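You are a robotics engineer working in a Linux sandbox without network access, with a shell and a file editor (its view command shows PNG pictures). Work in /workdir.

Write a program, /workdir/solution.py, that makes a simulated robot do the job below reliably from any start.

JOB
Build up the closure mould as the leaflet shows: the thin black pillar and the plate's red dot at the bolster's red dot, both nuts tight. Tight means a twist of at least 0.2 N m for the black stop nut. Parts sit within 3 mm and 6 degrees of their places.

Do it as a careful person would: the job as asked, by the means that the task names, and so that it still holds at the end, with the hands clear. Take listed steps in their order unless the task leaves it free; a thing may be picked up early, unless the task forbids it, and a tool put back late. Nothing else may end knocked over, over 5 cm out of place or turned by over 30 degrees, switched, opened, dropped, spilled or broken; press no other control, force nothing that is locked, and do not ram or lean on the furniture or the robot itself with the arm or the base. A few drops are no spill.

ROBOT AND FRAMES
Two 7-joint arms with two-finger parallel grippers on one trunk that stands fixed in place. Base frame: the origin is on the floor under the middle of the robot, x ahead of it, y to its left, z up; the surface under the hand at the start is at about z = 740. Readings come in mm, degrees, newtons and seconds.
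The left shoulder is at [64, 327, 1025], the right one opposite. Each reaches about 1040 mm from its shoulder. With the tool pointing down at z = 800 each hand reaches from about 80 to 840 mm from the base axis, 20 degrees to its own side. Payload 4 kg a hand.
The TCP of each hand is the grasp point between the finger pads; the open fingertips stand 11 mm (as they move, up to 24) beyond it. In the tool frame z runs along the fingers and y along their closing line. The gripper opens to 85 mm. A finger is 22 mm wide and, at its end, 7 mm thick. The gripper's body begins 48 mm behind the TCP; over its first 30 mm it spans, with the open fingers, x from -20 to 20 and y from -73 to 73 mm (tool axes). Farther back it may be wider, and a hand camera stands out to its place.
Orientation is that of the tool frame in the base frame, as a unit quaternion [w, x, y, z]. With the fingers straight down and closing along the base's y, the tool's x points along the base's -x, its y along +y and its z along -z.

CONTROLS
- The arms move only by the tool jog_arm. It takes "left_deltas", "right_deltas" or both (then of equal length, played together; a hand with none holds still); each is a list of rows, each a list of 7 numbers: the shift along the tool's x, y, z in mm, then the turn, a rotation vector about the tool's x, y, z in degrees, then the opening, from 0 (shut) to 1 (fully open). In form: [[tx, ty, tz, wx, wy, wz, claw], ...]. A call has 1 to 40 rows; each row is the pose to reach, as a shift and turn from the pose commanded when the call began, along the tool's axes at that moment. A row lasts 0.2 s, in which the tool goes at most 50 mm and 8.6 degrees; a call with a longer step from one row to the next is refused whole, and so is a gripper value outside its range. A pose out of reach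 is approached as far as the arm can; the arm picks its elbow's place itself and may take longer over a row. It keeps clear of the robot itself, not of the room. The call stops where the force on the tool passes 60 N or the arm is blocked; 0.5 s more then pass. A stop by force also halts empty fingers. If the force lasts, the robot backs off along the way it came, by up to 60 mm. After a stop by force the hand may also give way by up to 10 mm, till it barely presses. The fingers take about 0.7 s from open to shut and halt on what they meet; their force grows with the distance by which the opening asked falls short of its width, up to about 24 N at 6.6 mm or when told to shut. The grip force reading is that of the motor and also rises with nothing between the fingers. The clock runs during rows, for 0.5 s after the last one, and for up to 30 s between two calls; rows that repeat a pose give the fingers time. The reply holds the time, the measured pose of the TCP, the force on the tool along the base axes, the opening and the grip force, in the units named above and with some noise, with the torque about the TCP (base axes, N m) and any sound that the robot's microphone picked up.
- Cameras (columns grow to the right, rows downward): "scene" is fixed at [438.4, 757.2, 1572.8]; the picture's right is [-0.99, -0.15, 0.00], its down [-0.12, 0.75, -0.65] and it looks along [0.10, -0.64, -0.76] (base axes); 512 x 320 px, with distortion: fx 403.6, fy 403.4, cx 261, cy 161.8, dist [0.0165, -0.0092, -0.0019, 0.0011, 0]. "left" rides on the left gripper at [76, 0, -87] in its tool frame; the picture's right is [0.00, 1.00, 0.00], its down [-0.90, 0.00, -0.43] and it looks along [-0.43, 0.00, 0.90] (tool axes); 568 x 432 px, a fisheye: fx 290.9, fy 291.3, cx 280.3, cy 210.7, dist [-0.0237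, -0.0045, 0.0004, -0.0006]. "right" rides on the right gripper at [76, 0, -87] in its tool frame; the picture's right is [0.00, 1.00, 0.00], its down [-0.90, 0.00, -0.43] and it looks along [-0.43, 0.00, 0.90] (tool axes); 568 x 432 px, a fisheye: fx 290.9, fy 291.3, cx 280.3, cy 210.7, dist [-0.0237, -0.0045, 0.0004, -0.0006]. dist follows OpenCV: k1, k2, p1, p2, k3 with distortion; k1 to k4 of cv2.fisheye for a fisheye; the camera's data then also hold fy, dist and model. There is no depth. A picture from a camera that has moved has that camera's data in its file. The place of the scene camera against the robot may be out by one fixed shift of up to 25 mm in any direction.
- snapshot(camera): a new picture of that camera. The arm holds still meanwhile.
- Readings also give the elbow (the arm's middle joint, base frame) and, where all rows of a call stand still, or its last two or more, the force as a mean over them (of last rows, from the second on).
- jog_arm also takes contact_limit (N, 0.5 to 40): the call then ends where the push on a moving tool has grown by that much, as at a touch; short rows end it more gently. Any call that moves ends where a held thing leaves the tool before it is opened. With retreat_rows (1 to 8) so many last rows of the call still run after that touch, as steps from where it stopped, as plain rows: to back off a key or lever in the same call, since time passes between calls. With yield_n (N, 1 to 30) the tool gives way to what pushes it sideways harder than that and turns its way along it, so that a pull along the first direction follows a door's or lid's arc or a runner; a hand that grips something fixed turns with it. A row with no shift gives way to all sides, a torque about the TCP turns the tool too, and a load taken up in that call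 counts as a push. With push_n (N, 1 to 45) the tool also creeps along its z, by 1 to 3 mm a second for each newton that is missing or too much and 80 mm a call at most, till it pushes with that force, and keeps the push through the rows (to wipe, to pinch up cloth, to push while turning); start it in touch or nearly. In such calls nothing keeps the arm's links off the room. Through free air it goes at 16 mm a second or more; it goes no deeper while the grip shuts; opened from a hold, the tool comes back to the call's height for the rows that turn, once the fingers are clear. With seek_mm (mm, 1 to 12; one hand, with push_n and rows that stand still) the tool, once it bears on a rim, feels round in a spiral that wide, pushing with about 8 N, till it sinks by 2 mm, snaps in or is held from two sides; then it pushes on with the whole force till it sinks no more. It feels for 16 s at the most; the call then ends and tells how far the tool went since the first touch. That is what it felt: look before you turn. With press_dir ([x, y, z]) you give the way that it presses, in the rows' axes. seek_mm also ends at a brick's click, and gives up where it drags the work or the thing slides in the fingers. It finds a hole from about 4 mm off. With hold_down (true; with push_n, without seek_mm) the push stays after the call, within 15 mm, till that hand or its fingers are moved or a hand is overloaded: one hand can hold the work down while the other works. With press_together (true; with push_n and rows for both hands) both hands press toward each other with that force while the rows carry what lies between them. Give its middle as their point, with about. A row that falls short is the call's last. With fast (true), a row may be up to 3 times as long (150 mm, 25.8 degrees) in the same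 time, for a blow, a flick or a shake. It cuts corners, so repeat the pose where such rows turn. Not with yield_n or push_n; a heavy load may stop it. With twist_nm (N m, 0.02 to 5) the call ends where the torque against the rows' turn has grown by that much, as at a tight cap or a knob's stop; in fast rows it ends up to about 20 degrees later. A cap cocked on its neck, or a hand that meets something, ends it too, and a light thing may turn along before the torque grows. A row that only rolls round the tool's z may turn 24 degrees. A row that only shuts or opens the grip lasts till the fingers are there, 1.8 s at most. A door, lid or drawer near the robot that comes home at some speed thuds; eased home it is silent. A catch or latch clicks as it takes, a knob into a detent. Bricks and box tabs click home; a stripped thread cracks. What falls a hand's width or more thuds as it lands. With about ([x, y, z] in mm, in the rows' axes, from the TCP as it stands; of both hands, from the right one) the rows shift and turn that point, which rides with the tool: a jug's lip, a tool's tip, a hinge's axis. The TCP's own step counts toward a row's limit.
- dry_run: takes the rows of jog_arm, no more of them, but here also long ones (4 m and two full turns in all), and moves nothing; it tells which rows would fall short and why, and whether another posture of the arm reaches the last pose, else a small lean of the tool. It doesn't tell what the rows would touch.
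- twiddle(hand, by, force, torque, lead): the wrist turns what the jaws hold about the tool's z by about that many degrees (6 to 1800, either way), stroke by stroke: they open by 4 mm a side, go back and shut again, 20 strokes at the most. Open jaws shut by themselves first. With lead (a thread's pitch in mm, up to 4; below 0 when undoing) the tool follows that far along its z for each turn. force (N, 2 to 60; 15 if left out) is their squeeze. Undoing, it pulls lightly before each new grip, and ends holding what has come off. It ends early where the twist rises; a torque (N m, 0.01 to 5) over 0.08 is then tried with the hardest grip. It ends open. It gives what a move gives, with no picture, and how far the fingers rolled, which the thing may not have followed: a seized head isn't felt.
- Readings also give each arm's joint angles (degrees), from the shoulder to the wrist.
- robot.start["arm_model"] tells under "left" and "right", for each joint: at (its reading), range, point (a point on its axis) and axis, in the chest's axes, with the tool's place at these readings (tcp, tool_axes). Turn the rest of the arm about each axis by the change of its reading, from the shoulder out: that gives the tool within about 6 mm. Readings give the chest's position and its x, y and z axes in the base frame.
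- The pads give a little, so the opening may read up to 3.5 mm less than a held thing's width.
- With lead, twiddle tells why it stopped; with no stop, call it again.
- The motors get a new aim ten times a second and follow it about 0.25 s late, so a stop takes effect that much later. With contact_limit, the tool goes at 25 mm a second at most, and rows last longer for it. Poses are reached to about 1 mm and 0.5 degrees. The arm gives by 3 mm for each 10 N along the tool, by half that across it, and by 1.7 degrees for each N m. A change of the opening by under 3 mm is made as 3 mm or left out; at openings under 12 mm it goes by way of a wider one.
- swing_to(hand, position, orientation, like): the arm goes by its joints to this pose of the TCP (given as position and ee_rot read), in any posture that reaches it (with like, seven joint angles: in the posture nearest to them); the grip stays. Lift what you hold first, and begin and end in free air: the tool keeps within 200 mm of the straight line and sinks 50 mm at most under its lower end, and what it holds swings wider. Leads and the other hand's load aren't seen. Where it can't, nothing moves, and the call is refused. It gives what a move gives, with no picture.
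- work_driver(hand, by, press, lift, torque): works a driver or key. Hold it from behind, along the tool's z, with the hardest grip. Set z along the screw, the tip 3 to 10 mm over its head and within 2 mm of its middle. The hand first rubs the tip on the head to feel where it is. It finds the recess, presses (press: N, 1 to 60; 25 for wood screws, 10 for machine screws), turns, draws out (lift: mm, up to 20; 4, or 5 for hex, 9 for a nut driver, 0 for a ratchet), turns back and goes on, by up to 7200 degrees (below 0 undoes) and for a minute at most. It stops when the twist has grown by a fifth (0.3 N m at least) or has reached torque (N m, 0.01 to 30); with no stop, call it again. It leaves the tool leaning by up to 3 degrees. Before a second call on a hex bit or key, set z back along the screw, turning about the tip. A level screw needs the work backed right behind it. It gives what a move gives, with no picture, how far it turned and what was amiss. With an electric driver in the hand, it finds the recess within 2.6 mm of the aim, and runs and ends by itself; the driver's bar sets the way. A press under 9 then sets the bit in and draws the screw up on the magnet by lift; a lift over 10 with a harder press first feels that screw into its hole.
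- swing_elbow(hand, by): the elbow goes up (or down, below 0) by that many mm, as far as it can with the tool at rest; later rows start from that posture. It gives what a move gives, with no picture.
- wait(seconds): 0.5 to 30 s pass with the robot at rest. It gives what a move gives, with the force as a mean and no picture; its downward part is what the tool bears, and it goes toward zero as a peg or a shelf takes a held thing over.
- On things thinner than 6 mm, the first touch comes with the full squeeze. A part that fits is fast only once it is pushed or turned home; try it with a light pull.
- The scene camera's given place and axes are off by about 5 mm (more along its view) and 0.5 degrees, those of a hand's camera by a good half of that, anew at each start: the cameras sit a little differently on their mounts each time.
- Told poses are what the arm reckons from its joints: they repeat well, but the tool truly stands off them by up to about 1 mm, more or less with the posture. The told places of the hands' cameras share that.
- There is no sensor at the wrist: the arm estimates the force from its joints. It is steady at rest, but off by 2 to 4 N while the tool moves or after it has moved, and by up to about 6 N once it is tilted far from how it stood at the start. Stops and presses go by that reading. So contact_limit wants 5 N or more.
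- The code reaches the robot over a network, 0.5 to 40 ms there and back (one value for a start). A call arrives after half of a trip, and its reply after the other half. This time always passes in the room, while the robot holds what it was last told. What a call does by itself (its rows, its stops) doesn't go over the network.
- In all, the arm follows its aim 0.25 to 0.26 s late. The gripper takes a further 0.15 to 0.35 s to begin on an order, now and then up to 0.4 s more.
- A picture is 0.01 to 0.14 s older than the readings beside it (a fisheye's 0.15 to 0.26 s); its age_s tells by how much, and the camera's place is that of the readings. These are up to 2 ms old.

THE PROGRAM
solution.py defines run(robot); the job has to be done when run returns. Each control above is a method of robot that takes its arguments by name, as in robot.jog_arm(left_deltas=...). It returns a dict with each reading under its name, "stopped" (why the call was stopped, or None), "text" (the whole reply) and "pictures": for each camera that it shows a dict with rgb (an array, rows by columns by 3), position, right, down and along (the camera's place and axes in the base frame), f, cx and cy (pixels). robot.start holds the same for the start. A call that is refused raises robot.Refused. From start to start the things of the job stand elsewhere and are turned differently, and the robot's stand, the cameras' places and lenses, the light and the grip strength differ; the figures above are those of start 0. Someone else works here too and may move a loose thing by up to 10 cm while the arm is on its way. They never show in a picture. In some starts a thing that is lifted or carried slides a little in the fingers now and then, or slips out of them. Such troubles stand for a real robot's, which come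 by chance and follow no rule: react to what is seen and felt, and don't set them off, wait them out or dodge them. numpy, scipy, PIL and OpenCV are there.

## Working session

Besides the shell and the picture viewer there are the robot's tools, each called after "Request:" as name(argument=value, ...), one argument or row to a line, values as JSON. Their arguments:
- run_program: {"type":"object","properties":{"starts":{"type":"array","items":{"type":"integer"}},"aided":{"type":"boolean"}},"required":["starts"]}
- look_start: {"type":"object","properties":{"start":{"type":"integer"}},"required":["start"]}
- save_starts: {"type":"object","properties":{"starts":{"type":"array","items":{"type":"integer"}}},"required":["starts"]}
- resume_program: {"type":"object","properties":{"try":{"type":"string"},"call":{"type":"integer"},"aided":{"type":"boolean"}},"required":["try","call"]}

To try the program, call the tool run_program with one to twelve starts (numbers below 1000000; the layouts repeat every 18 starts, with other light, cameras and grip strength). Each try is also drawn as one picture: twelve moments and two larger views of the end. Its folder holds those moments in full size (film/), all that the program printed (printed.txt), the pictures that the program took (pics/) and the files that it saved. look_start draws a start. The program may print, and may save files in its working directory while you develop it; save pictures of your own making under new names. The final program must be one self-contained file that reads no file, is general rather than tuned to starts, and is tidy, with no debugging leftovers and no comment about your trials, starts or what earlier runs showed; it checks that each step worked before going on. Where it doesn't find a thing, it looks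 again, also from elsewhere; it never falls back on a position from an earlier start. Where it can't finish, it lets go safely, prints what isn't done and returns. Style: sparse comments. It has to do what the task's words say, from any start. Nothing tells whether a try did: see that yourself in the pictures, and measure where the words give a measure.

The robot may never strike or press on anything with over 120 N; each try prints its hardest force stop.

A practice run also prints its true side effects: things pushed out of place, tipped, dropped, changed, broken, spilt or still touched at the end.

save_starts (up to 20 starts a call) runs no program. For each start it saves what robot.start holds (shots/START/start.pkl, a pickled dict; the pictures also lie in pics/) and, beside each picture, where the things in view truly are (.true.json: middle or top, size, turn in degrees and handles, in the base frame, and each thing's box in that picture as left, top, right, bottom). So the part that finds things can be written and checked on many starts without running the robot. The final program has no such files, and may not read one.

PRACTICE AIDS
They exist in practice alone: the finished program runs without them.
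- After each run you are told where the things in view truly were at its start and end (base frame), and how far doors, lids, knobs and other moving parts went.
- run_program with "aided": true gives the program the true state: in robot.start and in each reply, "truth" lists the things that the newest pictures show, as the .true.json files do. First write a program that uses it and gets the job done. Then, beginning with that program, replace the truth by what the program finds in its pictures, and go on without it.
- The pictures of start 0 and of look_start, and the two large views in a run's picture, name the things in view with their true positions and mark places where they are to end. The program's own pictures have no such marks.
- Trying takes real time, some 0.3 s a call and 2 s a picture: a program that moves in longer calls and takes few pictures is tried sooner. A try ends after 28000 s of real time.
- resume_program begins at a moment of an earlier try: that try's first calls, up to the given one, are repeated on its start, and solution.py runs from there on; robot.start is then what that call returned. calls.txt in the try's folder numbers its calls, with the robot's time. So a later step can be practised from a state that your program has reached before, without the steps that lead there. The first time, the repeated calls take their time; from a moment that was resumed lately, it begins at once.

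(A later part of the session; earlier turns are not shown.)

```bash
cd /workdir/dev; cat p5_look.py
```

```text
# ---------------------------------------------------------------- the workplace

def without(things, thing, within=1.0):
    return [t for t in things if t.kind != thing.kind or np.linalg.norm(t.middle - thing.middle) > within]


def nearest(views, thing, count=3):
    showing = [v for v in views if v.sample(v.open, thing.middle[None, None])[0, 0] > 0.5]
    return sorted(showing or views, key=lambda v: apart(v.p, thing.middle))[:count]


def refine(thing, views, others, slack=4.0):
    """Fits a thing that rests on something; sets sure if the pictures bear it out."""
    spin = {'plate': 2, 'rack': 2, 'bolster': 2, 'core': 6}.get(thing.kind, 0 if abs(thing.R[2, 2]) > 0.99 else 6)
    lean = 0.5 * ('pillar' in thing.kind)
    # The highlight on lying steel is a stronger edge than its sides, which only the colour shows.
    glaring = COLOURS.get(thing.kind) == 'steel' and not thing.upright and thing.middle[2] < TABLE + 18
    views = [view.tinted() if glaring else view for view in nearest(views, thing)]
    seen = fit(thing, views, [slack, slack, 0.3, lean, lean, spin], others=others)[0]
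    seen.sure = seen.share > (0.2 if glaring else 0.31)
    return seen


def coloured(thing, views):
    """Whether the top of a painted part shows its colour."""
    colour, top = COLOURS.get(thing.kind, 'steel'), thing.solids[-1]
    pts = thing.place(circle(0, 0, top.z1 - 1, top.a - 2)[None, :, :3])
    return colour == 'steel' or max(view.sample(view.maps[colour], pts).mean() for view in views) > 0.25


class Workplace:
    """What is known of the bench, and the ways to get about over it and to look at it."""

    def __init__(self, robot):
        self.arms = [Arm(robot, 'left'), Arm(robot, 'right')]
        self.facing, self.bench = find_bench([View(pic) for pic in robot.start['pictures'].values()])
        self.mould = self.leaflet = self.rack = self.busy = None
        self.loose, self.doubted = [], []
        self.open = [Thing(kind, [*xy, DECK + z]) for kind, places, z in STEPS for xy in places]

    def things(self, but=None):
        fixed = self.mould.pieces() if self.mould else []
        if self.leaflet:
            fixed += [self.leaflet, Thing('stand', at(self.leaflet.p, TABLE), rz(self.leaflet.yaw + 90))]
        fixed += [self.rack] if self.rack else []
        return without(fixed + self.loose, but) if but else fixed + self.loose

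    def due(self):
        """The open places of the present step, in the mould's frame."""
        return [place for place in self.open if place.kind == self.open[0].kind]

    def missing(self, kind):
        return sum(t.kind == kind for t in self.open) - sum(t.kind == kind for t in self.loose)

    def build_in(self, place):
        self.open.remove(place)
        self.mould.built.append(place)
        log('BUILT', place.kind, place.p)

    # ------------------------------------------------------------ getting about

    def parking(self, arm):
        az = arm.side * 55 + 0.5 * self.facing
        return at(arm.shoulder, 1080) + 430 * rz(az)[:, 0], tool(az)

    def route(self, arm, p, R, margin):
        """Rows up, across and down that keep hand and load clear of everything."""
        body, things = arm.body(), self.things()
        step = 40.0 if arm.held is None else 30.0
        best = np.inf, None
        for rise, bulge in sorted(itertools.product((0, 25, 50, 80, 120, 170, 240), (0, -70, 70, -150, 150)),
                                  key=lambda c: c[0] + abs(c[1])):
            z = min(arm.p[2], p[2]) + rise + margin
            legs = [(at(arm.p, max(z, arm.p[2])), arm.R), (at(p, max(z, p[2])), R)]
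            climb = len(arm.rows(legs[:1], step)) - 1
            if bulge:
                across = arm.rows(legs, step)[climb:]
                q, S = across[len(across) // 2]
                legs.insert(1, (q + bulge * unit(at(q - arm.shoulder, 0)), S))
            across = arm.rows(legs, step)[climb:]
            strain = max(arm.strain(q, S) for q, S in across)
            room = min(gaps(carried(body, q, S), things).min() for q, S in across)
            fault = max(strain - 1.05, 0) + max(22 - room, 0) / 8
            if fault < best[0] - 0.02:
                best = fault, legs
                note = rise, bulge, strain, room  # dev
            if fault == 0:
                break
        log('  route', np.array(note))
        rows = arm.rows(best[1] + [(p, R)], step)
        return rows + rows[-1:] * 2

    def travel(self, arm, p, R):
        if self.busy not in (None, arm):
            self.travel(self.busy, *self.parking(self.busy))
        self.busy = arm
        for margin in (0, 50, 100):
            arm.jog(self.route(arm, p, R, margin))
            if arm.near(p, R, 7):
                return
            log('  off the route', arm.stopped)
            arm.go((at(arm.p, max(arm.p[2], 1000)), arm.R))
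            arm.unfold(*self.parking(arm))
        raise Astray('the %s arm does not get to its place' % arm.name, p)

    # ------------------------------------------------------------ taking pictures

    def view_pose(self, spot, eye):
        """An arm and a pose that bring its camera near to eye, with spot in sight."""
        options, things = [], self.things()
        for arm, lean, aside in itertools.product(self.arms, (40, 25, 12, 0), (0, 40, -40, 80, -80)):
            R, out = tool(self.facing + aside, lean), unit(at(eye - arm.shoulder, 0))
            for shift in (0, -40, 40, -80, 80, -130, 130, -200, -300):
                p = eye + shift * out - R @ CAMERA_AT
                if arm.strain(p, R) < 0.75 and hand_gaps(85, p, R, things).min() > 30:
                    off = angle(spot - eye - shift * out, R @ SIGHT)
                    cost = abs(shift) / 50 + off / 30 + abs(aside) / 100 + lean / 100 + apart(spot, arm.shoulder) / 150
                    options.append((cost, arm, p, R))
                    break
        return min(options, key=lambda o: o[0], default=[None] * 4)[1:]

    def pictures_from(self, poses):
        views = []
        for arm in sorted(self.arms, key=lambda a: a is not self.busy):
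            mine = [(p, R) for owner, p, R in poses if owner is arm]
            while mine:
                mine.sort(key=lambda pose: apart(pose[0], arm.p))
                arm.opening = 85.0
                with contextlib.suppress(Astray):
                    self.travel(arm, *mine.pop(0))
                    views.append(arm.snap())
        return views

    def sweep(self, offset):
        near, _, right, left = self.bench
        sides = np.linspace(max(right + 150, -520), min(left - 150, 520), 5) + offset
        spots = [rz(self.facing) @ [near + x + offset, y, TABLE] for x in (40, 290) for y in sides]
        return self.pictures_from([self.view_pose(spot, at(spot, 1120)) for spot in spots])

    def look_round(self, spot, first=45):
        eyes = [at(spot, 1070) + 135 * rz(self.facing + first + 90 * k)[:, 0] for k in range(4)]
        return self.pictures_from([self.view_pose(at(spot, 770), eye) for eye in eyes])

    def calibrate(self, arm, thing):
        """Finds the camera's place on the hand from views of one thing with the hand rolled."""
        centre = thing.place([0, 0, thing.solids[0].z1])
        for lean in (0, 10, 20, 30):
            R = tool(heading(centre - arm.shoulder), lean)
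            p = centre - (130 + lean) * R[:, 2]
            poses = [(p, R @ rz(roll)) for roll in (-95, 0, 95)]
            if all(arm.strain(q, S) < 0.9 and hand_gaps(85, q, S, self.things()).min() > 20 for q, S in poses):
                break
        else:
            return thing
        views, seen = self.pictures_from([(arm, *pose) for pose in poses]), thing
        for slack in (5, 2):
            seen, mount = fit(seen, views, [slack, slack, 0.2, 0, 0, slack / 2], mount_slack=[2.2, 2.2, 4, 0.4, 0.4, 0.4])
        log('calibrated', arm.name, thing.kind, mount, seen.p, seen.yaw, seen.share)
        if seen.share < 0.4:
            return thing
        arm.mount = mount
        return seen

    # ------------------------------------------------------------ taking stock

    def find(self, views, look, count=1, least=0.5):
        area = self.bench + [8, -8, 8, -8]
        area[1] = min(area[1], area[0] + 600)
        return search(views, look, area, self.facing, self.things(), count, least)

    def get_bearings(self):
        """Finds bench, bolster and leaflet and calibrates the cameras; returns the pictures of the bench."""
        views = []
        for offset in (0, 70):
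            views += self.sweep(offset)
            self.facing, self.bench = find_bench(views)
            if found := self.find(views, 'bolster', least=0.6):
                break
        else:
            raise Stuck('the bolster is not to be found')
        self.mould = Mould(found[0])
        self.leaflet = next(iter(self.find(views, 'leaflet', least=0.7)), None)
        for arm in sorted(self.arms, key=lambda a: a is not self.busy):
            self.mould = self.calibrate(arm, self.mould)
        if not any(arm.mount.any() for arm in self.arms):
            raise Stuck('the bolster does not show clearly from close by')
        views = [view.shifted(view.arm.mount) for view in views]
        if self.leaflet:
            self.leaflet = fit(self.leaflet, views, [8, 8, 0, 0.5, 0.5, 2])[0]
            log('leaflet', self.leaflet.p, self.leaflet.yaw, self.leaflet.share)
        return views

    def admit(self, part):
        """Adds a part to the loose ones, unless its place is taken or has proved empty."""
        taken = min(t.distance(part.middle) for t in self.things()) < 3
        if self.missing(part.kind) and not taken and not self.disproved(part):
            self.loose.append(part)

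    def disproved(self, part):
        return len(self.doubted) - len(without(self.doubted, part, 10)) > 1

    def find_plate(self, views):
        for plate in self.find(views, 'plate', least=0.55) if self.missing('plate') else []:
            plate = refine(plate, views, self.things())
            if plate.sure:
                self.admit(plate)

    def find_pillars(self, views):
        if self.rack is None:
            self.rack = next((refine(t, views, []) for t in self.find(views, 'rack', least=0.55)), None)
        for x in SLOTS if self.rack else []:
            foot = self.rack.place([x, 0, 6])
            pts, close = foot + np.arange(45, 84, 4)[None, :, None] * UP, nearest(views, Thing('pillar', foot))
            dark = np.mean([view.sample(view.maps['dark'], pts).mean() for view in close])
            pillar = refine(Thing('thin pillar' if dark > 0.25 else 'pillar', foot), close, [self.rack], 1.5)
            log('  slot', dark, pillar.share)
            if pillar.sure:
                self.admit(pillar)

    def take_stock(self, views):
        """Finds the parts that stand or lie as they were laid out."""
        self.find_plate(views)
        self.find_pillars(views)
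        for kind in ('spring', 'ring', 'core', 'nut'):
            known, look = self.things(), 'lying nut' if kind == 'nut' else kind
            found = [refine(t, views, known) for t in self.find(views, look, self.missing(kind) + 4, 0.4)]
            found.sort(key=lambda t: -t.score - 0.7 * t.share)
            log('  found', kind, *['%.2f/%.2f(%.0f,%.0f)' % (t.score, t.share, *t.middle[:2]) for t in found])
            for part in found:
                if part.score + 0.7 * part.share > 0.87 and min(t.distance(part.middle) for t in known) > 10:
                    self.admit(part)
        dev_note('stock', *self.things())

    def survey(self):
        views = self.get_bearings()
        for offset in (70, -50, None):
            self.take_stock(views)
            if offset is None or len(self.loose) == len(self.open):
                return
            views += self.sweep(offset)

    # ------------------------------------------------------------ finding what has fallen or been moved

    def seat(self, place, views):
        """The part that shows at an open place, if any, and how high it stands over its seat."""
        mould = fit(self.mould, views, [1, 1, 0.5, 0, 0, 0.3])[0]
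        goal = place.out_of(mould.p, mould.R)
        slack = [0.6, 0.6, 3, 0.7, 0.7, 2 * (goal.kind in SYMMETRY)]
        fits = [fit(goal.moved(goal.p + dz * UP, goal.R), views, slack, others=mould.pieces())[0]
                for dz in range(0, PARTS[goal.kind].entry + 1, 7)]
        part = max(fits, key=lambda t: t.share - 0.08 * (t.p[2] > goal.p[2] + 4))
        log('  seat', goal.kind, place.p, *['%.1f:%.2f' % (t.p[2] - goal.p[2], t.share) for t in fits], coloured(part, views), 'true err', dev_true(goal))
        if part.share < 0.33 or not coloured(part, views):
            return None, np.inf
        return part, part.p[2] - goal.p[2]

    def review(self, spot, views):
        """Checks what is believed to be near spot against pictures taken round it."""
        if self.rack and apart(self.rack.p, spot) < 200 and not refine(self.rack, views, self.things(self.rack)).sure:
            old, self.rack = self.rack, None
            self.loose = [t for t in self.loose if old.distance(t.p) > 0]
        checked = [refine(t, views, self.things(t), 2.0) if apart(t.middle, spot) < 200 else t for t in self.loose]
        log('  review', *['%s %.2f' % (t.kind, t.share) for t in checked if t not in self.loose])
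        self.loose = [t for t, old in zip(checked, self.loose) if t is old or t.sure and not self.disproved(t)]
        if apart(self.mould.p, spot) < 220:
            for place in self.due():
                part, high = self.seat(place, views) if self.missing(place.kind) else (None, 0)
                if part and high < 3 and place.kind != 'nut':
                    self.build_in(place)
                elif part:
                    self.loose = without(self.loose, part, 10) + [part]
        self.find_plate(views)
        if self.rack is None or apart(self.rack.p, spot) < 200:
            self.find_pillars(views)

    def at_rest(self, part, views):
        """A hunted part, in one of its plain poses on the bench if it is near to one."""
        if part.kind in REVERSIBLE and part.tilt > 90:
            part = part.flipped()
        tilt, known = min((0, LYING[part.kind], 180), key=lambda t: abs(t - part.tilt)), self.things()
        rest = pose_on_table(part.kind, *part.middle[:2], heading(part.R[:, 2]) if tilt % 180 else part.yaw, tilt)
        axis = rest.place(np.linspace(2, rest.height - 2, 8)[:, None] * UP)
        if (abs(tilt - part.tilt) < 16 and abs(rest.middle[2] - part.middle[2]) < 6
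                and min(t.distance(axis).min() for t in known) > 3):
            return refine(rest, views, known, 2.0)
        return part

    def hunt(self, views, kind, spot=None):
        """Poses in which a part of this kind seems to show, near spot or anywhere on the bench."""
        near, far, right, left = self.bench
        pts = grid(near, min(far, near + 650), right, left, TABLE, 4).reshape(-1, 3) @ rz(self.facing).T
        if spot is not None:
            pts = pts[np.hypot(*(pts - spot)[:, :2].T) < 280]
        hunt = Hunt(views, kind, self.things())
        found = hunt.among(np.vstack([pts + z * UP for z in range(8, 130, 4)]))
        return [t for t in found if not self.disproved(t) and (spot is None or t.score > hunt.least and t.share > 0.3)]

    def hunt_plate(self, views, spot, yaw):
        """Fits the plate under the spot where it was last, at any height."""
        fits = [fit(Thing('plate', at(spot, z), rz(yaw)), views, [10, 10, 6, 6, 6, 8], others=self.things())[0]
                for z in np.arange(TABLE, TABLE + 120, 10)]
        fits = [fit(t, views, [4, 4, 4, 4, 4, 3], others=self.things())[0] for t in fits]
        log('  plate', *['%.0f:%.2f' % (t.p[2], t.share) for t in fits])
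        return [t for t in sorted(fits, key=lambda t: -t.share) if t.share > 0.45]

    def recover(self, spot, yaw=0.0):
        """Looks round a spot, then farther afield, until every part of the present step is known again."""
        kind, spots, offsets = self.open[0].kind, [spot, spot], [0, 70]
        for looks in range(12):
            if not spots and not offsets:
                return
            if not spots:
                views = self.sweep(offsets.pop(0))
                self.find_plate(views)
                leads = [t.middle for t in self.hunt(views, kind)] if kind != 'plate' else []
                spots = [p for k, p in enumerate(leads) if all(apart(p, q) > 80 for q in leads[:k])][:3] + [self.mould.p]
            spot, leads = spots.pop(0), []
            views = self.look_round(spot, 45 * ((looks + len(self.doubted) + 1) % 2))
            if len(views) < 2:
                continue
            self.review(spot, views)
            for lost in [k for k in PARTS if self.missing(k)]:
                for part in self.hunt_plate(views, spot, yaw)[:1] if lost == 'plate' else self.hunt(views, lost, spot)[:1]:
                    if apart(part.middle, spot) > 130:
                        leads.append(part.middle)
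                    else:
                        self.loose.append(part if lost == 'plate' else self.at_rest(part, views))
                        log('  FOUND', lost, self.loose[-1].middle, self.loose[-1].tilt, 'true err', dev_true(self.loose[-1]))
            dev_note('recover', *self.things())
            if not leads and not self.missing(kind):
                return
            spots = leads + spots
```

```bash
cd /workdir/dev; cat p6_job.py; cat build.py log.py ev.sh
```

```text
# ---------------------------------------------------------------- the job

PITCH = 1.25
TWIST = 0.35


class Job(Workplace):
    def __init__(self, robot):
        super().__init__(robot)
        self.robot = robot
        self.failed = []

    # ------------------------------------------------------------ choosing the next move

    def free_spots(self, part):
        near, _, right, left = self.bench
        pts = grid(near + 70, near + 330, right + 90, left - 90, TABLE, 15).reshape(-1, 3) @ rz(self.facing).T
        room = np.min([t.distance(pts) for t in self.things(part)], 0) - part.size
        cost = np.linalg.norm(pts - self.mould.p, axis=1) + 0.3 * np.linalg.norm(pts - part.p, axis=1)
        spots = []
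        for k in np.argsort(cost - 4 * np.minimum(room, 70)):
            if room[k] > 18 and len(spots) < 24 and all(apart(pts[k], s) > 60 for s in spots):
                spots.append(pts[k, :2])
        return spots

    def holds(self, part, leans, things):
        return holds(self.arms, part, things, leans, self.failed)

    def detour(self, part, goal, leans):
        """A first move to a place on the bench from which the part can be stood up and built in."""
        things, spots = self.things(part), self.free_spots(part)
        stands = (pose_on_table(part.kind, *xy, goal.yaw) for xy in spots)
        stands = ((s, then.cost) for s in stands if (then := plan(self.holds(s, leans, things), goal, things)))
        stands = list(itertools.islice(stands, 10))

        def stand_up(thing, places):
            options = self.holds(thing, STEEP + SLANTED, things)
            moves = [(m.cost + rest, m) for s, rest in places if (m := plan(options, s, things))]
            return min(moves, key=lambda m: m[0], default=(np.inf, None))

        cost, move = stand_up(part, stands)
        if part.upright or cost < 7 or part.kind not in LYING:
            return move
        options = self.holds(part, CROSSWISE + OVERTURNED + SLANTED, things)
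        layings = []
        for xy, yaw in itertools.product(spots, range(0, 360, 30)):
            lying = pose_on_table(part.kind, *xy, yaw, LYING[part.kind])
            if len(layings) < 6 and (first := plan(options, lying, things)):
                then = stand_up(lying, sorted(stands, key=lambda s: apart(s[0].p, xy))[:2])[0]
                layings += [(first.cost + then, first)] if then < min(cost - 0.5, 8) else []
        return min(layings, key=lambda m: m[0], default=(0, move))[1]

    def choose(self):
        """The next move of the present step, and the place in the mould if it ends there."""
        kind, places = self.open[0].kind, self.due()
        parts = sorted((t for t in self.loose if t.kind == kind), key=lambda t: (not t.upright, apart(t.p, self.mould.p)))
        for part in parts:
            if self.mould.distance(at(part.middle, TABLE + 20)) < 5:
                parts = [part]
                places.sort(key=lambda place: apart(self.mould.place(place.p), part.middle))
                break
        for place, leans in itertools.product(places, [[0]] if kind == 'nut' else [STEEP, STEEP + SLANTED]):
            goal = place.out_of(self.mould.p, self.mould.R)
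            moves = [plan(self.holds(part, leans, self.things(part)), goal, self.things(part)) for part in parts]
            if any(moves):
                return min(filter(None, moves), key=lambda m: m.cost + 0.3 * (m.arm is not self.busy)), place
            for part in parts:
                if move := self.detour(part, goal, leans):
                    return move, None
        self.reject(parts[0], 'there is no way to take the %s to its place')

    def reject(self, part, why):
        self.loose = without(self.loose, part)
        self.doubted.append(part)
        raise Astray(why % part.kind, part.middle, part.yaw)

    # ------------------------------------------------------------ taking and putting down

    def locate(self, part, view):
        """The part as a close view shows it, at its place or moved from there."""
        others = self.things(part)
        seen = refine(part, [view], others, 3.0)
        log('  seen', part.kind, seen.middle - part.middle, seen.share, 'true err', dev_true(seen))
        look, (x, y, _) = part.kind if part.upright else 'lying ' + part.kind, part.middle
        if seen.share < 0.42 and look in LOOKS and part.middle[2] < TABLE + 45:
            for found in search([view], look, (x - 130, x + 130, y - 130, y + 130), 0, others, 2):
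                found = refine(found, [view], others, 2.0)
                log('  searched', part.kind, found.middle - part.middle, found.score, found.share)
                if found.score + 0.7 * found.share > 0.9 and found.share > seen.share - 0.1:
                    return found
        if not seen.sure:
            self.reject(part, 'the %s is not where it was')
        return seen

    def hover(self, arm, part, p, R):
        """A place over the grasp from which the part is in sight, and the opening to have there."""
        width, top, things = PARTS[part.kind].width, np.vstack(part.hulls())[:, 2].max(), self.things()
        options = []
        for opening, z in itertools.product((width + 30, width + 12), np.arange(75, 140, 5) + top):
            q = at(p - 0.5 * (z - p[2]) * R[:, 2], z)
            options.append((min(hand_gaps(opening, q, R, things).min(), 22) - 50 * max(arm.strain(q, R) - 1, 0), q, opening))
        return max(options, key=lambda o: o[0])[1:]

    def pick(self, move):
        """Looks at the part from close by and takes hold of it; False if the move has to be planned anew."""
        arm, part, width = move.arm, move.part, PARTS[move.part.kind].width
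        if not arm.mount.any():
            self.calibrate(arm, part)
        p, R = hand_for(move.held, part)
        above, arm.opening = self.hover(arm, part, p, R)
        self.travel(arm, above, R)
        seen = self.locate(part, arm.snap())
        dev_note('seen', seen)
        if seen.tilt < 4:
            seen = seen.moved(seen.middle - seen.height / 2 * UP, rz(seen.yaw))
        self.loose = without(self.loose, part) + [seen]
        if apart(seen.middle, part.middle) > 12 or np.linalg.norm(turn_of(part.R.T @ seen.R)) > 15:
            return False
        p, R = hand_for(move.held, seen)
        roomy = hand_gaps(width + 20, p, R, self.things(seen))[1:].min(initial=99) > 6
        arm.opening = width + (20 if roomy else 12)
        arm.settle(at(p, above[2] - 30), R)
        reached = arm.go((p, R), step=5.0, contact_limit=9)
        if reached:
            arm.grip(0.0)
        if reached and abs(arm.width - width + 0.5) < 3.3:
            held = move.held.out_of(p, R).into(arm.p, arm.R)
            arm.held, self.loose = held.moved(held.p - held.middle * [0, 1, 0], held.R), without(self.loose, seen)
            return True
        overturned = seen.kind == 'ring' and seen.upright and abs(arm.width - 29.7) < 2
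        if reached:
            arm.grip(width + 12)
        arm.go((at(arm.p, above[2]), R))
        if overturned:
            self.loose[-1] = seen.flipped()
            return False
        self.failed.append((p, R))
        self.reject(seen, 'the fingers did not close on the %s' if reached else 'the way down to the %s is not free')

    def inspect_load(self, arm, view):
        """Measures how the part sits in the fingers; True if it has slid."""
        load, half = arm.load(), arm.width / 2 + 7.5
        tip = tip_length(arm.width)
        fingers = [Thing('finger', [0, y, tip - 60]).out_of(arm.p, arm.R) for y in (-half, half)]
        axes = np.column_stack([unit(np.cross(arm.R[:, 1], load.R[:, 2])), arm.R[:, 1], load.R[:, 2]])
        pivot = arm.p + (tip - PARTS[load.kind].hold) * arm.R[:, 2], axes
        spin = 1.5 * (load.kind in SYMMETRY)
        firm, slid = (fit(load, [view], slack, pivot, fingers, masked=False)[0]
                      for slack in ([1.0, 0.4, 1.0, 0.3, 1.0, spin], [3.0, 0.4, 4.0, 0.3, 6.0, 4 * spin]))
        seen = slid if slid.share > firm.share + 0.08 else firm
        log('  in hand', load.kind, *[x for t in (firm, slid) for x in ((t.middle - load.middle) @ axes, turn_of(t.R @ load.R.T) @ axes, t.share)], 'SLID' * (seen is slid), 'true err', dev_true(seen))
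        dev_note('hand', load, seen)
        if seen.share < 0.3:
            return False
        arm.held = seen.into(arm.p, arm.R)
        return seen is slid

    def carry(self, arm, goal, height):
        """Brings the load to a height over goal; returns the picture that it was last checked in."""
        for _ in range(3):
            p, R = hand_for(arm.held, goal)
            self.travel(arm, p + height * UP, R)
            view = arm.snap()
            if not self.inspect_load(arm, view):
                break
        return view

    def release(self, arm, rise):
        part, arm.held = arm.load(), None
        arm.grip(PARTS[part.kind].width + 8)
        arm.rise(rise, step=15.0, rest=2)
        return part

    def set_down(self, arm, goal):
        self.carry(arm, goal, 45)
        p, R = hand_for(arm.held, goal)
        arm.go((p + 11 * UP, R), step=5.0, contact_limit=9)
        for limit in (5, 8):
            if arm.p[2] > p[2] + 2.5:
                arm.go((p - 7 * UP, R), step=1.3, contact_limit=limit)
        log('  set down', arm.p - p)
        part = self.release(arm, 55)
        self.loose.append(goal.moved(at(part.p, goal.p[2]), goal.R))

    def put_aside(self, arm):
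        """Frees the hand by putting its load on the bench; returns where that is."""
        load, things = arm.load(), self.things()
        poses = [(0, 0)] + [(yaw, LYING[load.kind]) for yaw in range(0, 360, 30) if load.kind in LYING]
        for (yaw, tilt), xy in itertools.product(poses, self.free_spots(load)):
            goal = pose_on_table(load.kind, *xy, yaw if tilt else load.yaw, tilt)
            if move := plan([Hold(0, arm, load, arm.held)], goal, things):
                self.set_down(arm, move.goal)
                return self.loose.pop()
        arm.go((at(arm.p, TABLE), arm.R), step=4.0, contact_limit=6)
        return self.release(arm, 70)

    # ------------------------------------------------------------ building in

    def line_up(self, arm, seat):
        """Brings the load just over its seat, by a picture that shows both; returns the seat in the base frame."""
        entry = PARTS[seat.kind].entry
        view = self.carry(arm, seat.out_of(self.mould.p, self.mould.R), entry + 24)
        mould = fit(self.mould, [view], [1, 1, 0.5, 0, 0, 0.3], others=[arm.load()])[0]
        log('  mould', mould.p - self.mould.p, mould.yaw - self.mould.yaw, mould.share)
        dev_note('mould', mould)
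        goal = seat.out_of(mould.p, mould.R)
        p, R = hand_for(arm.held, goal)
        if hand_gaps(round(arm.width), p, R, self.things()).min() < -1.5 or goal.kind == 'nut' and R[2, 2] > -0.998:
            raise Astray('the %s sits askew in the fingers' % goal.kind, goal.p)
        arm.settle(p + (entry + 5) * UP, R)
        return goal

    def feel_in(self, arm, goal):
        """Lowers the part to goal, working it in if it catches; returns how far it stays short."""
        p, R = hand_for(arm.held, goal)
        push = PARTS[goal.kind].push
        for manner in ('straight', 'wiggle', 'seek'):
            here, down = arm.aim[0], (-UP @ arm.aim[1]).tolist()
            if manner == 'wiggle':
                base, twist = at(goal.p, arm.load().p[2]), 0.5 if goal.kind == 'plate' else 2
                poses = [goal.moved(base + 0.8 * rz(60 * k)[:, 0], rz(twist * np.sin(1.4 * k)) @ goal.R) for k in range(10)]
                arm.jog([hand_for(arm.held, pose) for pose in poses] + [(at(p, here[2]), R)], push_n=push, press_dir=down)
            elif manner == 'seek':
                arm.jog([arm.aim] * 3, push_n=push, seek_mm=4, press_dir=down)
            if arm.load().p[2] > goal.p[2] + 2.5:
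                arm.go((at(arm.p if manner == 'seek' else p, p[2] - 6), R), step=3.0, contact_limit=push)
            short = arm.load().p[2] - goal.p[2]
            log('  short by', manner, short)
            if short < 2.5:
                break
        return short

    def insert(self, arm, seat):
        entry = PARTS[seat.kind].entry
        for tolerance in (2.5, 4.0, 7.0):
            goal = self.line_up(arm, seat)
            short = self.feel_in(arm, goal)
            if short < tolerance:
                self.release(arm, entry + 45)
                return
            arm.rise(entry + 24 - short, step=8.0)
        raise Astray('the %s does not go in' % seat.kind, goal.p)

    def screw_on(self, arm, seat):
        """Turns the nut down its stud until the twist is reached."""
        if apart(arm.load().p, self.mould.place(seat.p)) > 4:
            p, R = hand_for(arm.held, self.line_up(arm, seat))
            arm.go((p + UP, R), step=2.0, contact_limit=6)
            log('  short by', arm.p[2] - p[2])
        nut, arm.held = arm.load(), None
        arm.opening = PARTS['nut'].width + 14
        for by in (1800, 900, 900, 900):
            arm.read(self.robot.twiddle(hand=arm.name, by=by, force=15, torque=TWIST, lead=PITCH))
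            log('  twiddled', arm.p, arm.width, arm.stopped, arm.joints)
            if arm.stopped:
                break
        tight = 'torque asked' in (arm.stopped or '')
        arm.rise(55, step=15.0, rest=2)
        if not tight:
            raise Astray('the nut did not come tight', nut.middle)

    def make_move(self):
        if not any(t.kind == self.open[0].kind for t in self.loose):
            raise Astray('no %s is at hand' % self.open[0].kind, self.mould.p)
        move, place = self.choose()
        arm, kind = move.arm, move.part.kind
        log('MOVE', kind, arm.name, move.part.middle, 'tilt', move.part.tilt, 'to', move.goal.p, move.goal.tilt, 'cost', move.cost, 'final', place is not None, 'pick', *split(hand_for(move.held, move.part)[1]), 'put', *split(hand_for(move.held, move.goal)[1]))
        if not self.pick(move):
            return
        if not (place and kind == 'nut' and apart(arm.load().p, move.goal.p) <= 4):
            arm.rise(50, step=10.0, rest=0)
        if place is None:
            self.set_down(arm, move.goal)
            return
        (self.screw_on if kind == 'nut' else self.insert)(arm, move.goal.into(self.mould.p, self.mould.R))
        high = self.seat(place, [arm.snap()])[1]
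        if high > 4 and self.seat(place, self.look_round(move.goal.p))[1] > 3:
            raise Astray('the %s does not show in its place' % kind, move.goal.p)
        self.build_in(place)

    def clear_hands(self):
        """Puts down whatever is held; returns where to look for it."""
        for arm in self.arms:
            if arm.held:
                try:
                    part = self.put_aside(arm)
                    return part.middle, part.yaw
                except Astray as trouble:
                    return trouble.spot, trouble.yaw
        return None

    def work(self):
        for arm in self.arms:
            arm.unfold(*self.parking(arm))
        self.survey()
        moves = 0
        while self.open:
            left = len(self.open)
            try:
                self.make_move()
            except Astray as trouble:
                print('Looking again: %s.' % trouble)
                log('ASTRAY', trouble)
                self.recover(*(self.clear_hands() or (trouble.spot, trouble.yaw)))
                if self.open and not any(t.kind == self.open[0].kind for t in self.loose):
                    if not self.doubted:
                        raise Stuck('a %s is not to be found' % self.open[0].kind)
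                    self.doubted = []
            moves = moves + 1 if len(self.open) == left else 0
            if moves > 14:
                raise Stuck('a %s cannot be brought into its place' % self.open[0].kind)

    def withdraw(self):
        self.clear_hands()
        if self.busy:
            with contextlib.suppress(Astray):
                self.travel(self.busy, *self.parking(self.busy))


def run(robot):
    robot = Counted(robot)  # dev
    job = Job(robot)
    try:
        job.work()
    except (Stuck, robot.Refused) as reason:
        left = collections.Counter(place.kind for place in job.open)
        print('Stopped: %s. Not built in: %s.' % (reason, ', '.join('%d %s' % (n, kind) for kind, n in left.items())))
    else:
        print('The mould is built up and both nuts are tight.')
    job.withdraw()
import re, sys
final = 'final' in sys.argv
parts = ['p1_geom', 'p2_things', 'p2b_hunt', 'p3_arm', 'p4_plan', 'p5_look', 'p6_job'] + ([] if final else ['log'])
s = ''.join(open(f'/workdir/dev/{p}.py').read() for p in parts)
if final:
    s = ''.join(l for l in s.splitlines(True) if not re.match(r'\s*(log|dev_note)\(', l) and not l.rstrip().endswith('# dev'))
for extra in sys.argv[1:]:
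    if extra.endswith('.py'): s += '\n\n' + open(extra).read()
open('/workdir/solution.py', 'w').write(s)
compile(s, 'solution.py', 'exec')
print(len(s.splitlines()), 'lines')


np.set_printoptions(suppress=True, linewidth=200)
DEV = SimpleNamespace(calls=0, time=0.0, truth=None, last=None)


def log(*a):
    with open('log.txt', 'a') as f:
        print(f'[{DEV.calls} {DEV.time:.0f}s]', *[np.round(x, 2) if isinstance(x, (np.ndarray, float, np.floating)) else x for x in a], file=f)


class Counted:
    def __init__(self, robot):
        self.r, self.start, self.Refused = robot, robot.start, robot.Refused

    def __getattr__(self, name):
        def call(**kw):
            DEV.calls += 1
            reply = getattr(self.r, name)(**kw)
            DEV.time = reply.get('time_s', DEV.time)
            DEV.truth = reply.get('truth') or DEV.truth
            DEV.last = reply
            text = reply.get('text', '')
            if name not in ('jog_arm', 'snapshot', 'swing_to') or 'sound' in text or 'heard' in text:
                log('  text', name, ' | '.join(l for l in text.split('\n') if not l.startswith(('left_', 'right_', 'chest', 'time_s')))[:600])
            return reply
        return call


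def dev_move(arm, p, R, n, options):
    log('    mv', arm.name[0], n, options or '', 'to', np.round(p, 1), 'err', np.round(arm.p - p, 1), np.round(turn_of(arm.R @ R.T), 1), 'F', np.round(arm.force, 1),
        'w', arm.width, 'q', np.round(arm.joints).astype(int), arm.stopped or '')


def dev_picture(arm):
    import pickle
    with open('pictures.pkl', 'ab') as f:
        pickle.dump((DEV.calls, arm.name, arm.p, arm.R, arm.width, arm.mount, arm.held and (arm.held.kind, arm.held.p, arm.held.R), DEV.truth), f)


def dev_note(tag, *things):
    import pickle
    with open('notes.pkl', 'ab') as f:
        pickle.dump((DEV.calls, tag, [(t.kind, t.p, t.R) for t in things]), f)


def dev_true(thing):
    names = {'core': 'mould core', 'pillar': 'guide pillar', 'thin pillar': 'thin black pillar', 'spring': 'die spring', 'ring': 'stripper ring'}
    T = DEV.truth['things'] if isinstance(DEV.truth, dict) and 'things' in DEV.truth else DEV.truth or []
    c = [np.array(t['centre']) for t in T if isinstance(t, dict) and t.get('name') == names.get(thing.kind)]
    return np.round(thing.middle - min(c, key=lambda x: np.linalg.norm(x - thing.middle)), 1) if c else ''
#!/bin/bash
# events of a run, briefly
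for r in "$@"; do echo "== $r"; grep -E 'DROPPED|ASTRAY|FOUND|SLID|NUT|twiddled|off the route|searched|short by (wiggle|seek)|refused' /workdir/runs/$r/log.txt | cut -c1-${W:-150}; done
```

```bash
cd /workdir/dev; cat p2b_hunt.py; cat dv.py util.py t7.py t28.py ex5.py; ls /workdir/runs | tail -30; ls /workdir
```

```text
# ---------------------------------------------------------------- finding fallen parts

COLOURS = {'core': 'steel', 'pillar': 'steel', 'thin pillar': 'dark', 'spring': 'blue', 'ring': 'gold', 'nut': 'dark'}
LYING = {'core': 93, 'pillar': 90, 'thin pillar': 90, 'spring': 90, 'ring': 90, 'nut': 90}
HOLES = {'bolster': [oblong(x, y, DECK - 16, 14, 14) for x, y in POCKETS] + [circle(x, y, DECK - 25, 7) for x, y in BORES],
         'rack': [circle(x, 0, 6, 7) for x in SLOTS]}
RIM, FACE = 32, 12


@functools.lru_cache(maxsize=None)
def outlines(kind):
    """Points either side of a part's outline and of its near end's rim, seen from every sixth degree off its axis."""
    found = []
    for tilt in range(0, 181, 6):
        part, mask = Thing(kind, [0, 0, 0], turn([0, tilt, 0])), np.zeros((400, 400), np.uint8)
        part.p = -part.middle
        for hull in part.hulls():
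            cv2.fillConvexPoly(mask, cv2.convexHull(np.rint(4 * hull[:, :2] + 200).astype(np.int32)), 1)
        line = (cv2.findContours(mask, cv2.RETR_EXTERNAL, cv2.CHAIN_APPROX_NONE)[0][0][:, 0] - 200) / 4
        k = np.arange(RIM) * len(line) // RIM
        out = 2.3 * unit(line[(k + 8) % len(line)] - line[k - 8])[:, ::-1] * [-1, 1]
        rays = np.dstack([np.repeat((line[k] - out / 3)[:, None], 100, 1), np.tile(np.arange(50, -50, -1), (RIM, 1))])
        depth = 50 - np.maximum(part.distance(rays), 0).argmin(1)
        end, z = (part.solids[-1], part.height) if tilt < 90 else (part.solids[0], 0)
        found.append(np.vstack([pts for sign in (-1, 1) for pts in (
            np.column_stack([line[k] + sign * out, depth]), part.place(circle(0, 0, z, end.a + 2.3 * sign, FACE)[:, :3]))]))
    return np.array(found, np.float32)


class Relief:
    """The heights at which a falling part meets the bench or these things."""

    def __init__(self, things):
        self.z = np.full((1500, 1500), TABLE, np.float32)
        for thing in sorted(things, key=lambda t: t.kind != 'bolster'):
            for hull in thing.hulls() if thing.kind != 'leaflet' else []:
                under = cv2.fillConvexPoly(np.zeros(self.z.shape, np.uint8), cv2.convexHull(self.cells(hull)), 1) > 0
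                self.z[under] = np.maximum(self.z[under], hull[:, 2].max())
            for hole in HOLES.get(thing.kind, []):
                rim = thing.place(hole[:, :3])
                cv2.fillConvexPoly(self.z, cv2.convexHull(self.cells(rim)), rim[0, 2])
        self.low, self.high = cv2.erode(self.z, np.ones((3, 3))), cv2.dilate(self.z, np.ones((3, 3)))

    @staticmethod
    def cells(pts):
        return np.clip(np.rint(pts[..., :2] / 2 + 750), 0, 1499).astype(np.int32)

    def settle(self, part, middles, axes):
        """Lets these poses down onto the relief; returns their middles and whether they would stay so."""
        spots = [(z - part.height / 2, s.a * share) for s in part.solids
                 for z, share in itertools.product(np.linspace(s.z0, s.z1, int((s.z1 - s.z0) / 12) + 2), (1, -0.6))]
        along, radius = np.array(spots).T
        under = along[:, None] * axes[:, None] + radius[:, None] * unit(axes * axes[:, 2:] - UP)[:, None]
        x, y = np.moveaxis(self.cells(middles[:, None] + under), -1, 0)
        low, high = self.low[y, x] - under[..., 2], self.high[y, x] - under[..., 2]
        z = np.clip(middles[:, 2], low.max(1) - 1, np.minimum(high.max(1), low.max(1) + 20) + 1)
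        borne = high > z[:, None] - 5
        stays = borne[:, along > -8].any(1) & borne[:, along < 8].any(1) | (abs(axes[:, 2]) > 0.99)
        return np.column_stack([middles[:, :2], z]), stays


def grain(rgb):
    """The direction of the edges at each pixel, as cosine and sine of twice their normal's angle."""
    r, g, b = np.moveaxis(np.log(cv2.GaussianBlur(rgb, (0, 0), 0.9) + 20), -1, 0)
    dy, dx = np.gradient(np.dstack([g, 2 * (r - g), 2 * (b - g)]), axis=(0, 1))
    double = np.dstack([(dx * dx - dy * dy).sum(2), (2 * dx * dy).sum(2)])
    return double / ((dx * dx + dy * dy).sum(2, keepdims=True) + 0.035 ** 2)


def distinct(pool, count):
    """The best rows (middle, axis, merit), leaving out near repeats."""
    pool, kept = pool[np.argsort(-pool[:, 6])[:8000]], []
    while len(pool) and len(kept) < count:
        kept.append(pool[0])
        pool = pool[(np.linalg.norm(pool[:, :3] - pool[0, :3], axis=1) > 9) | (pool[:, 3:6] @ pool[0, 3:6] < 0.9)]
    return np.array(kept).reshape(-1, 7)


class Hunt:
    """Searches pictures for a round part in any pose in which it can rest."""

    def __init__(self, views, kind, known):
        self.views, self.part, self.known, self.relief = views, Thing(kind, [0, 0, 0]), known, Relief(known)
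        steel = COLOURS[kind] == 'steel'
        # Weights of edge direction, contrast, colour inside, colour outside and share in sight; then of the end's rim.
        self.weights = np.array([1.2, 0.7, 0.3, -0.2, 0.35, 1.7, 1.15] if steel else [0.5, 0.3, 1, -1, -0.4, 0.3, 0])
        self.least = 0.62 if steel else 0.42
        self.shades, self.cues = [], []
        for view in views:
            depth = view.depths(known)
            new = (cv2.morphologyEx(depth, cv2.MORPH_GRADIENT, np.ones((5, 5))) < 16).astype(np.float32)
            for thing in (t for t in known if t.kind in MARKS or t.kind == 'core'):
                for u, v in view.project(thing.edges(view.p, known)[0]).astype(int):
                    cv2.circle(new, (u, v), 3, 0, -1)
            bare = cv2.erode(depth, np.ones((5, 5))) > 5000
            depth *= cv2.erode(view.depths([t for t in known if t.kind in ('leaflet', 'stand')]), np.ones((7, 7))) > 5000
            colour = view.maps[COLOURS[kind]]
            if steel:
                colour = np.where(bare, np.maximum(colour, 0.7 * view.maps['dark']), 0.5 * colour)
            edges = cv2.GaussianBlur(grain(view.rgb) * new[..., None], (0, 0), 1.2)
            self.shades.append(np.dstack([np.log(cv2.GaussianBlur(view.rgb, (0, 0), 1.0) + 20), colour]))
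            self.cues.append(np.dstack([depth * view.open, new, edges]))

    def seeds(self, pts):
        """Those points which show the part's colour wherever they are in sight."""
        hits, sights = np.zeros(len(pts)), np.zeros(len(pts))
        for view, cues in zip(self.views, self.cues):
            u, v = np.clip(np.rint(view.project(pts)), 0, np.array(view.open.shape[::-1]) - 1).astype(int).T
            seen = cues[v, u, 0] > np.linalg.norm(pts - view.p, axis=1) + 8
            hits, sights = hits + seen * cv2.dilate(view.maps[COLOURS[self.part.kind]], np.ones((3, 3)))[v, u], sights + seen
            keep = sights - hits < 0.3 * len(self.views) + 0.5
            pts, hits, sights = pts[keep], hits[keep], sights[keep]
        return pts[(sights >= 2) & (hits > 0.7 * sights)]

    def merit(self, middles, axes):
        """How well the outlines of these poses show in the pictures."""
        total, sights = np.zeros(len(middles)), np.zeros(len(middles))
        for view, shades, cues in zip(self.views, self.shades, self.cues):
            uv = view.project(middles)
            shown = np.flatnonzero((abs(uv - view.c) < view.c).all(1))
            if len(shown) == 0:
                continue
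            c, axis, uv = middles[shown], axes[shown], uv[shown]
            far = np.linalg.norm(view.p - c, axis=1, keepdims=True).astype(np.float32)
            back = (view.p - c) / far
            cos = np.clip((axis * back).sum(1), -1, 1)
            side = unit(np.cross(back, axis))
            scale = np.stack([view.project(c + d) - uv for d in (np.cross(side, back), side)], 1).astype(np.float32)
            pts = outlines(self.part.kind)[np.rint(np.degrees(np.arccos(cos)) / 6).astype(int)]
            q = uv[:, None].astype(np.float32) + pts[..., :2] @ scale * (far / (far - pts[..., 2]))[..., None]
            inner, outer = np.split(cv2.remap(shades, q, None, cv2.INTER_LINEAR), 2, axis=1)
            a, b = np.split(q, 2, axis=1)
            depth, new, even, odd = np.moveaxis(cv2.remap(cues, (a + b) / 2, None, cv2.INTER_NEAREST), -1, 0)
            seen = (depth > far - pts[:, :RIM + FACE, 2] - 4).astype(np.float32)
            seen[:, RIM:] *= cos[:, None] ** 2
            x, y = np.moveaxis(b - a, -1, 0)
            along = (even * (x * x - y * y) + odd * 2 * x * y) / (x * x + y * y + 1e-3)
            step = inner[..., :3] - outer[..., :3]
            contrast = abs(step[..., 1]) + 3 * (abs(step[..., 0] - step[..., 1]) + abs(step[..., 2] - step[..., 1]))
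            contrast = (contrast / (contrast + 0.25) - 0.3) * new
            terms = [(t * seen)[:, :RIM].sum(1) for t in (along, contrast, inner[..., 3] - 0.5, outer[..., 3] - 0.5, 1)]
            terms += [(t * seen)[:, RIM:].sum(1) for t in (along, contrast)]
            weight = (300 / far[:, 0]) ** 2
            total[shown] += weight * (self.weights @ terms) / RIM
            sights[shown] += weight * (0.5 + 0.5 * seen[:, :RIM].mean(1))
        return total / (sights + 1)

    def rated(self, middles, axes):
        middles, stays = self.relief.settle(self.part, middles, axes)
        return np.column_stack([middles[stays], axes[stays], self.merit(middles[stays], axes[stays])])

    def polished(self, row):
        R = rz(heading(row[3:6])) @ turn([0, angle(row[3:6], UP), 0])
        square, lean = self.part.kind == 'core', 100 / self.part.size
        fits = []
        for spin in (0, 30, 60) if square else (0,):
            part = self.part.moved(row[:3] - self.part.height / 2 * row[3:6], R @ rz(spin))
            part.score = row[6]
            fits.append(fit(part, self.views, [2, 2, 3, lean, lean, 10 * square], (part.middle, part.R), self.known)[0])
        return max(fits, key=lambda t: t.share)

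    def among(self, pts):
        """The likely poses near these points, best first."""
        seeds, rng, part, n = self.seeds(pts), np.random.default_rng(0), self.part, 20000
        if len(seeds) == 0:
            return []
        squash = np.array([[1, 1, 0.05], [1, 1, 0.05], [1, 1, 1], [1, 1, 0.5], [0.002, 0.002, 1]])[np.arange(n) % 5]
        pool = []
        for _ in range(int(np.clip(len(seeds) / 500, 2, 16))):
            middles = seeds[rng.integers(len(seeds), size=n)] + rng.normal(0, 8 if part.height < 30 else 3, (n, 3))
            pool.append(self.rated(middles * [1, 1, 0], unit(rng.normal(size=(n, 3)) * squash)))
        pool = np.vstack(pool)
        for size, kept in ((1.0, 160), (0.7, 80), (0.5, 50), (0.3, 30), (0.2, 20)):
            pool = np.repeat(distinct(pool, kept), 100, 0)
            noise = size * rng.normal(size=(len(pool), 7)) * (np.arange(len(pool)) % 100 > 0)[:, None]
            pool = self.rated(pool[:, :3] + 3 * noise[:, :3] + 0.12 * part.height * noise[:, 6:] * pool[:, 3:6],
                              unit(pool[:, 3:6] + 5 / part.size * noise[:, 3:6] * (np.arange(len(pool)) % 2)[:, None]))
        found = [self.polished(row) for row in distinct(pool, 10) if row[6] > 0.7 * self.least]
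        found.sort(key=lambda t: -t.score - t.share)
        log('  hunt', part.kind, len(seeds), *['%.2f+%.2f(%.0f,%.0f,%.0f t%.0f)' % (t.score, t.share, *t.middle, t.tilt) for t in found[:6]])
        return found
from util import *
import time, os
for _f in ('p1_geom','p2_things','p2b_hunt','p3_arm','p4_plan', 'p5_look', 'p6_job','log'): exec(compile(open(f'/workdir/dev/{_f}.py').read(),_f,'exec'))
np.set_printoptions(suppress=True,precision=2,linewidth=200)
VERBOSE=True
def log(*a):
    if VERBOSE: print(*[np.round(x, 2) if isinstance(x, (np.ndarray, float, np.floating)) else x for x in a])
def dev_note(*a): pass
def truth(s):
    T={}
    for c in ['scene','left','right']:
        for t in json.load(open(f'/workdir/shots/{s%18}/pics/000_{c}.true.json'))['things']: T[tuple(t['centre'])]=t
    return list(T.values())
CAMR=np.array([[0,1,0],[-.9026,0,-.4305],[-.4305,0,.9026]]).T
def load(f,width=None):
    v=View(dict(json.load(open(f[:-4]+'.json')),rgb=cv2.imread(f)[...,::-1])); v.name=f
    v.toolR=v.R@CAMR.T; v.tcp=v.p-v.toolR@CAMERA_AT
    if width is not None: v.cover(carried(hand_balls(round(min(width,85))),v.tcp,v.toolR))
    return v
def rundir(r): return f'/workdir/runs/{r}' if os.path.isdir(f'/workdir/runs/{r}') else sorted(glob.glob(f'/workdir/runs/{r}*'))[0]
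def files(r): return [f for f in sorted(glob.glob(f'{rundir(r)}/pics/*.png')) if 'scene' not in f and '/000_' not in f]
def unpickle(f):
    out=[]
    with open(f,'rb') as h:
        while True:
            try: out.append(pickle.load(h))
            except EOFError: return out
class Run:
    def __init__(s,r):
        s.d=rundir(r); s.pics={p[0]:p for p in unpickle(s.d+'/pictures.pkl')}
        s.notes=[(c,tag,[Thing(*t) for t in ts]) for c,tag,ts in unpickle(s.d+'/notes.pkl')] if os.path.exists(s.d+'/notes.pkl') else []
        s.files=dict(zip(s.pics,sorted(files(r),key=lambda f:int(os.path.basename(f).split('_')[0]))[-len(s.pics):])); assert len(s.files)==len(s.pics)
    def view(s,c):
        _,name,p,R,w,m,held,T=s.pics[c]
        v=load(s.files[c],w).shifted(m); v.tcp,v.toolR,v.width,v.arm=p,R,w,name; v.held=held and Thing(*held); v.truth=T
        return v
class Fake:
    Refused=RuntimeError
    def __init__(s,k): s.start=pickle.load(open(f'/workdir/shots/{k%18}/start.pkl','rb'))
def draw(v,things,k=3,crop=None,others=(),g=1):
    im=cv2.resize(gam(v.rgb[...,::-1],g),None,fx=k,fy=k,interpolation=cv2.INTER_CUBIC)
    for t,col in zip(things,[(0,0,255),(0,255,255),(255,0,255)]*20):
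        P,_=t.edges(v.p,others)
        for q in v.project(P): cv2.circle(im,(int(round((q[0]+.5)*k-.5)),int(round((q[1]+.5)*k-.5))),1 if k>2.5 else 0,col,-1)
    if crop:
        c=(v.project(things[0].middle)*k).astype(int); h=int(crop*k)
        im=cv2.copyMakeBorder(im,h,h,h,h,0); c=np.clip(c,0,[im.shape[1]-2*h,im.shape[0]-2*h]); im=im[c[1]:c[1]+2*h,c[0]:c[0]+2*h].copy()
    return im
import sys, glob, json, pickle
sys.path.insert(0, '/workdir/dev')
import numpy as np, cv2
def pic(run, n):
    d = glob.glob(f'/workdir/runs/{run}*')[0]
    f = glob.glob(f'{d}/pics/{n}*.png')[0]
    p = json.load(open(f[:-4] + '.json'))
    p['rgb'] = cv2.imread(f)[..., ::-1].copy()
    return p
def plane(cam, o, ex, ey, xr, yr, k=4, grid=10):
    xs = np.arange(xr[0], xr[1], 1 / k); ys = np.arange(yr[1], yr[0], -1 / k)
    X, Y = np.meshgrid(xs, ys)
    P = np.array(o, float) + X[..., None] * np.array(ex, float) + Y[..., None] * np.array(ey, float)
    uv = cam.project(P).astype(np.float32)
    im = cv2.remap(cam.rgb, uv[..., 0], uv[..., 1], cv2.INTER_CUBIC)[..., ::-1].copy()
    if grid:
        for x in range(int(np.ceil(xr[0] / grid)) * grid, int(xr[1]), grid):
            for y in range(int(np.ceil(yr[0] / grid)) * grid, int(yr[1]), grid):
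                c = (int(round((x - xr[0]) * k)), int(round((yr[1] - y) * k)))
                big = x % (5 * grid) == 0 and y % (5 * grid) == 0
                cv2.circle(im, c, 2 if big else 1, (0, 0, 255) if big else (0, 255, 255), -1)
    return im
def show(ims, cols=2, name='a'):
    H = max(i.shape[0] for i in ims); W = max(i.shape[1] for i in ims)
    ims = [cv2.copyMakeBorder(i, 0, H - i.shape[0], 0, W - i.shape[1], 0) for i in ims]
    while len(ims) % cols: ims.append(ims[0] * 0)
    cv2.imwrite(f'/workdir/v/{name}.png', np.vstack([np.hstack(ims[i:i + cols]) for i in range(0, len(ims), cols)]))
def gam(im, g=0.6):
    return (255 * (im / 255.0) ** g).astype(np.uint8)
from dv import *
import sys, dv
dv.VERBOSE=False
def world(s):
    W=pickle.load(open(f'world{s}.pkl','rb')); j=Job(Fake(s)); j.facing,j.bench=W.pop()
    for t in [Thing(*w) for w in W]:
        if t.kind=='bolster': j.mould=Mould(t)
        elif t.kind in('rack','leaflet'): setattr(j,t.kind,t)
        else: j.loose.append(t)
    return j
def play(j,n=99):
    out=[]; left=len(j.open)
    while j.open and len(out)<40 and left-len(j.open)<n:
        kind=j.open[0].kind
        try: m,place=j.choose()
        except Astray as e: out.append('STUCK '+kind); j.open.pop(0); continue
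        j.busy=m.arm
        R=hand_for(m.held,m.part)[1]; S=hand_for(m.held,m.goal)[1]
        out.append(f"{kind[:2]}{m.arm.name[0].upper()}{m.cost:.1f}"+(f"/{-split(R)[1][1]:.0f},{-split(S)[1][1]:.0f}" if min(-R[2,2],-S[2,2])<.999 else '')+('' if place else '>'))
        j.loose=without(j.loose,m.part)
        if place: j.build_in(place)
        else: j.loose.append(m.goal)
    return out
if __name__=='__main__':
    for s in map(int,sys.argv[1:]):
        T0=time.time(); print(s,*play(world(s)),round(time.time()-T0))
from dv import *
import sys
NAMES = {'mould core': 'core', 'guide pillar': 'pillar', 'thin black pillar': 'thin pillar', 'die spring': 'spring', 'stripper ring': 'ring','stripper plate':'plate'}
def tl(T): return T['things'] if isinstance(T,dict) else T
def hand_cases(runs):
    for name in runs:
        r=Run(name)
        for c,tag,ts in r.notes:
            if tag!='hand' or c not in r.pics: continue
            load,seen=ts; _,arm,p,R,w,m,held,T=r.pics[c]
            C=[t for t in tl(T) if NAMES.get(t['name'])==load.kind]
            t=min(C,key=lambda t:np.linalg.norm(t['centre']-load.middle)) if C else None
            if t and np.linalg.norm(t['centre']-load.middle)>40: t=None
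            axes=np.column_stack([unit(np.cross(R[:,1],load.R[:,2])),R[:,1],load.R[:,2]])
            yield r,name,c,load,seen,t,axes
if __name__=='__main__':
    for r,name,c,load,seen,t,axes in hand_cases(sys.argv[1:]):
        if t is None: continue
        d=(np.array(t['centre'])-[1,0,0]-load.middle)@axes
        if np.abs(d).max()>2.6 or abs(t['tilt']-load.tilt)>2.5: print(name,c,load.kind,'true-believed',np.round(d,1),'tilt',t['tilt'],'believed',round(load.tilt,1),'seen-believed',np.round((seen.middle-load.middle)@axes,1),round(seen.tilt,1))
def _screw_on(self, arm, seat):
    p0, R = hand_for(arm.held, self.line_up(arm, seat))
    way = rz(90 * (int(abs(self.mould.p[0]) // 50) % 4))[:, 0]
    for off in (3.5, 2.5, 1.5, 0.0):
        p = p0 + off * way
        arm.settle(p + 13 * UP, R)
        arm.go((p + UP, R), step=2.0, contact_limit=6)
        log('NUT off', off, 'touch', arm.p - p, arm.force)
        q = arm.aim[0]
        arm.jog([(q, R @ rz(8 * k)) for k in range(1, 18)], push_n=5)
        log('NUT   stroke', arm.p - p, arm.force, arm.reply[arm.name + '_ft_torque'], arm.stopped)
        q, S = arm.aim
        free = arm.go((q + 6 * UP, S), step=1.0, contact_limit=12)
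        log('NUT   pull', free, arm.p - p, arm.force)
        if not free:
            arm.go((q + 1.5 * UP, S), step=1.0)
            arm.jog([(q + 1.5 * UP, R @ rz(136 - 8 * k)) for k in range(1, 28)])
            free = arm.go((q + 8 * UP, arm.aim[1]), step=1.0, contact_limit=12)
            log('NUT   undone', free, arm.p - p, arm.force)
            if not free:
                break
        self.inspect_load(arm, arm.snap())
    arm.held = None
    arm.grip(40)
    arm.rise(60)
    raise Stuck('end of test')


Job.screw_on = _screw_on
002_start5
003_start5
004_start5
005_start0
005_start2
005_start3
005_start9
006_start0
006_start11
006_start16
006_start2
006_start3
006_start9
007_start5
008_start2
008_start3
008_start5
009_start0
009_start1
009_start10
009_start7
010_start11
011_start11
011_start16
011_start2
011_start9
dev
pics
runs
shots
solution.py
start0
v
```

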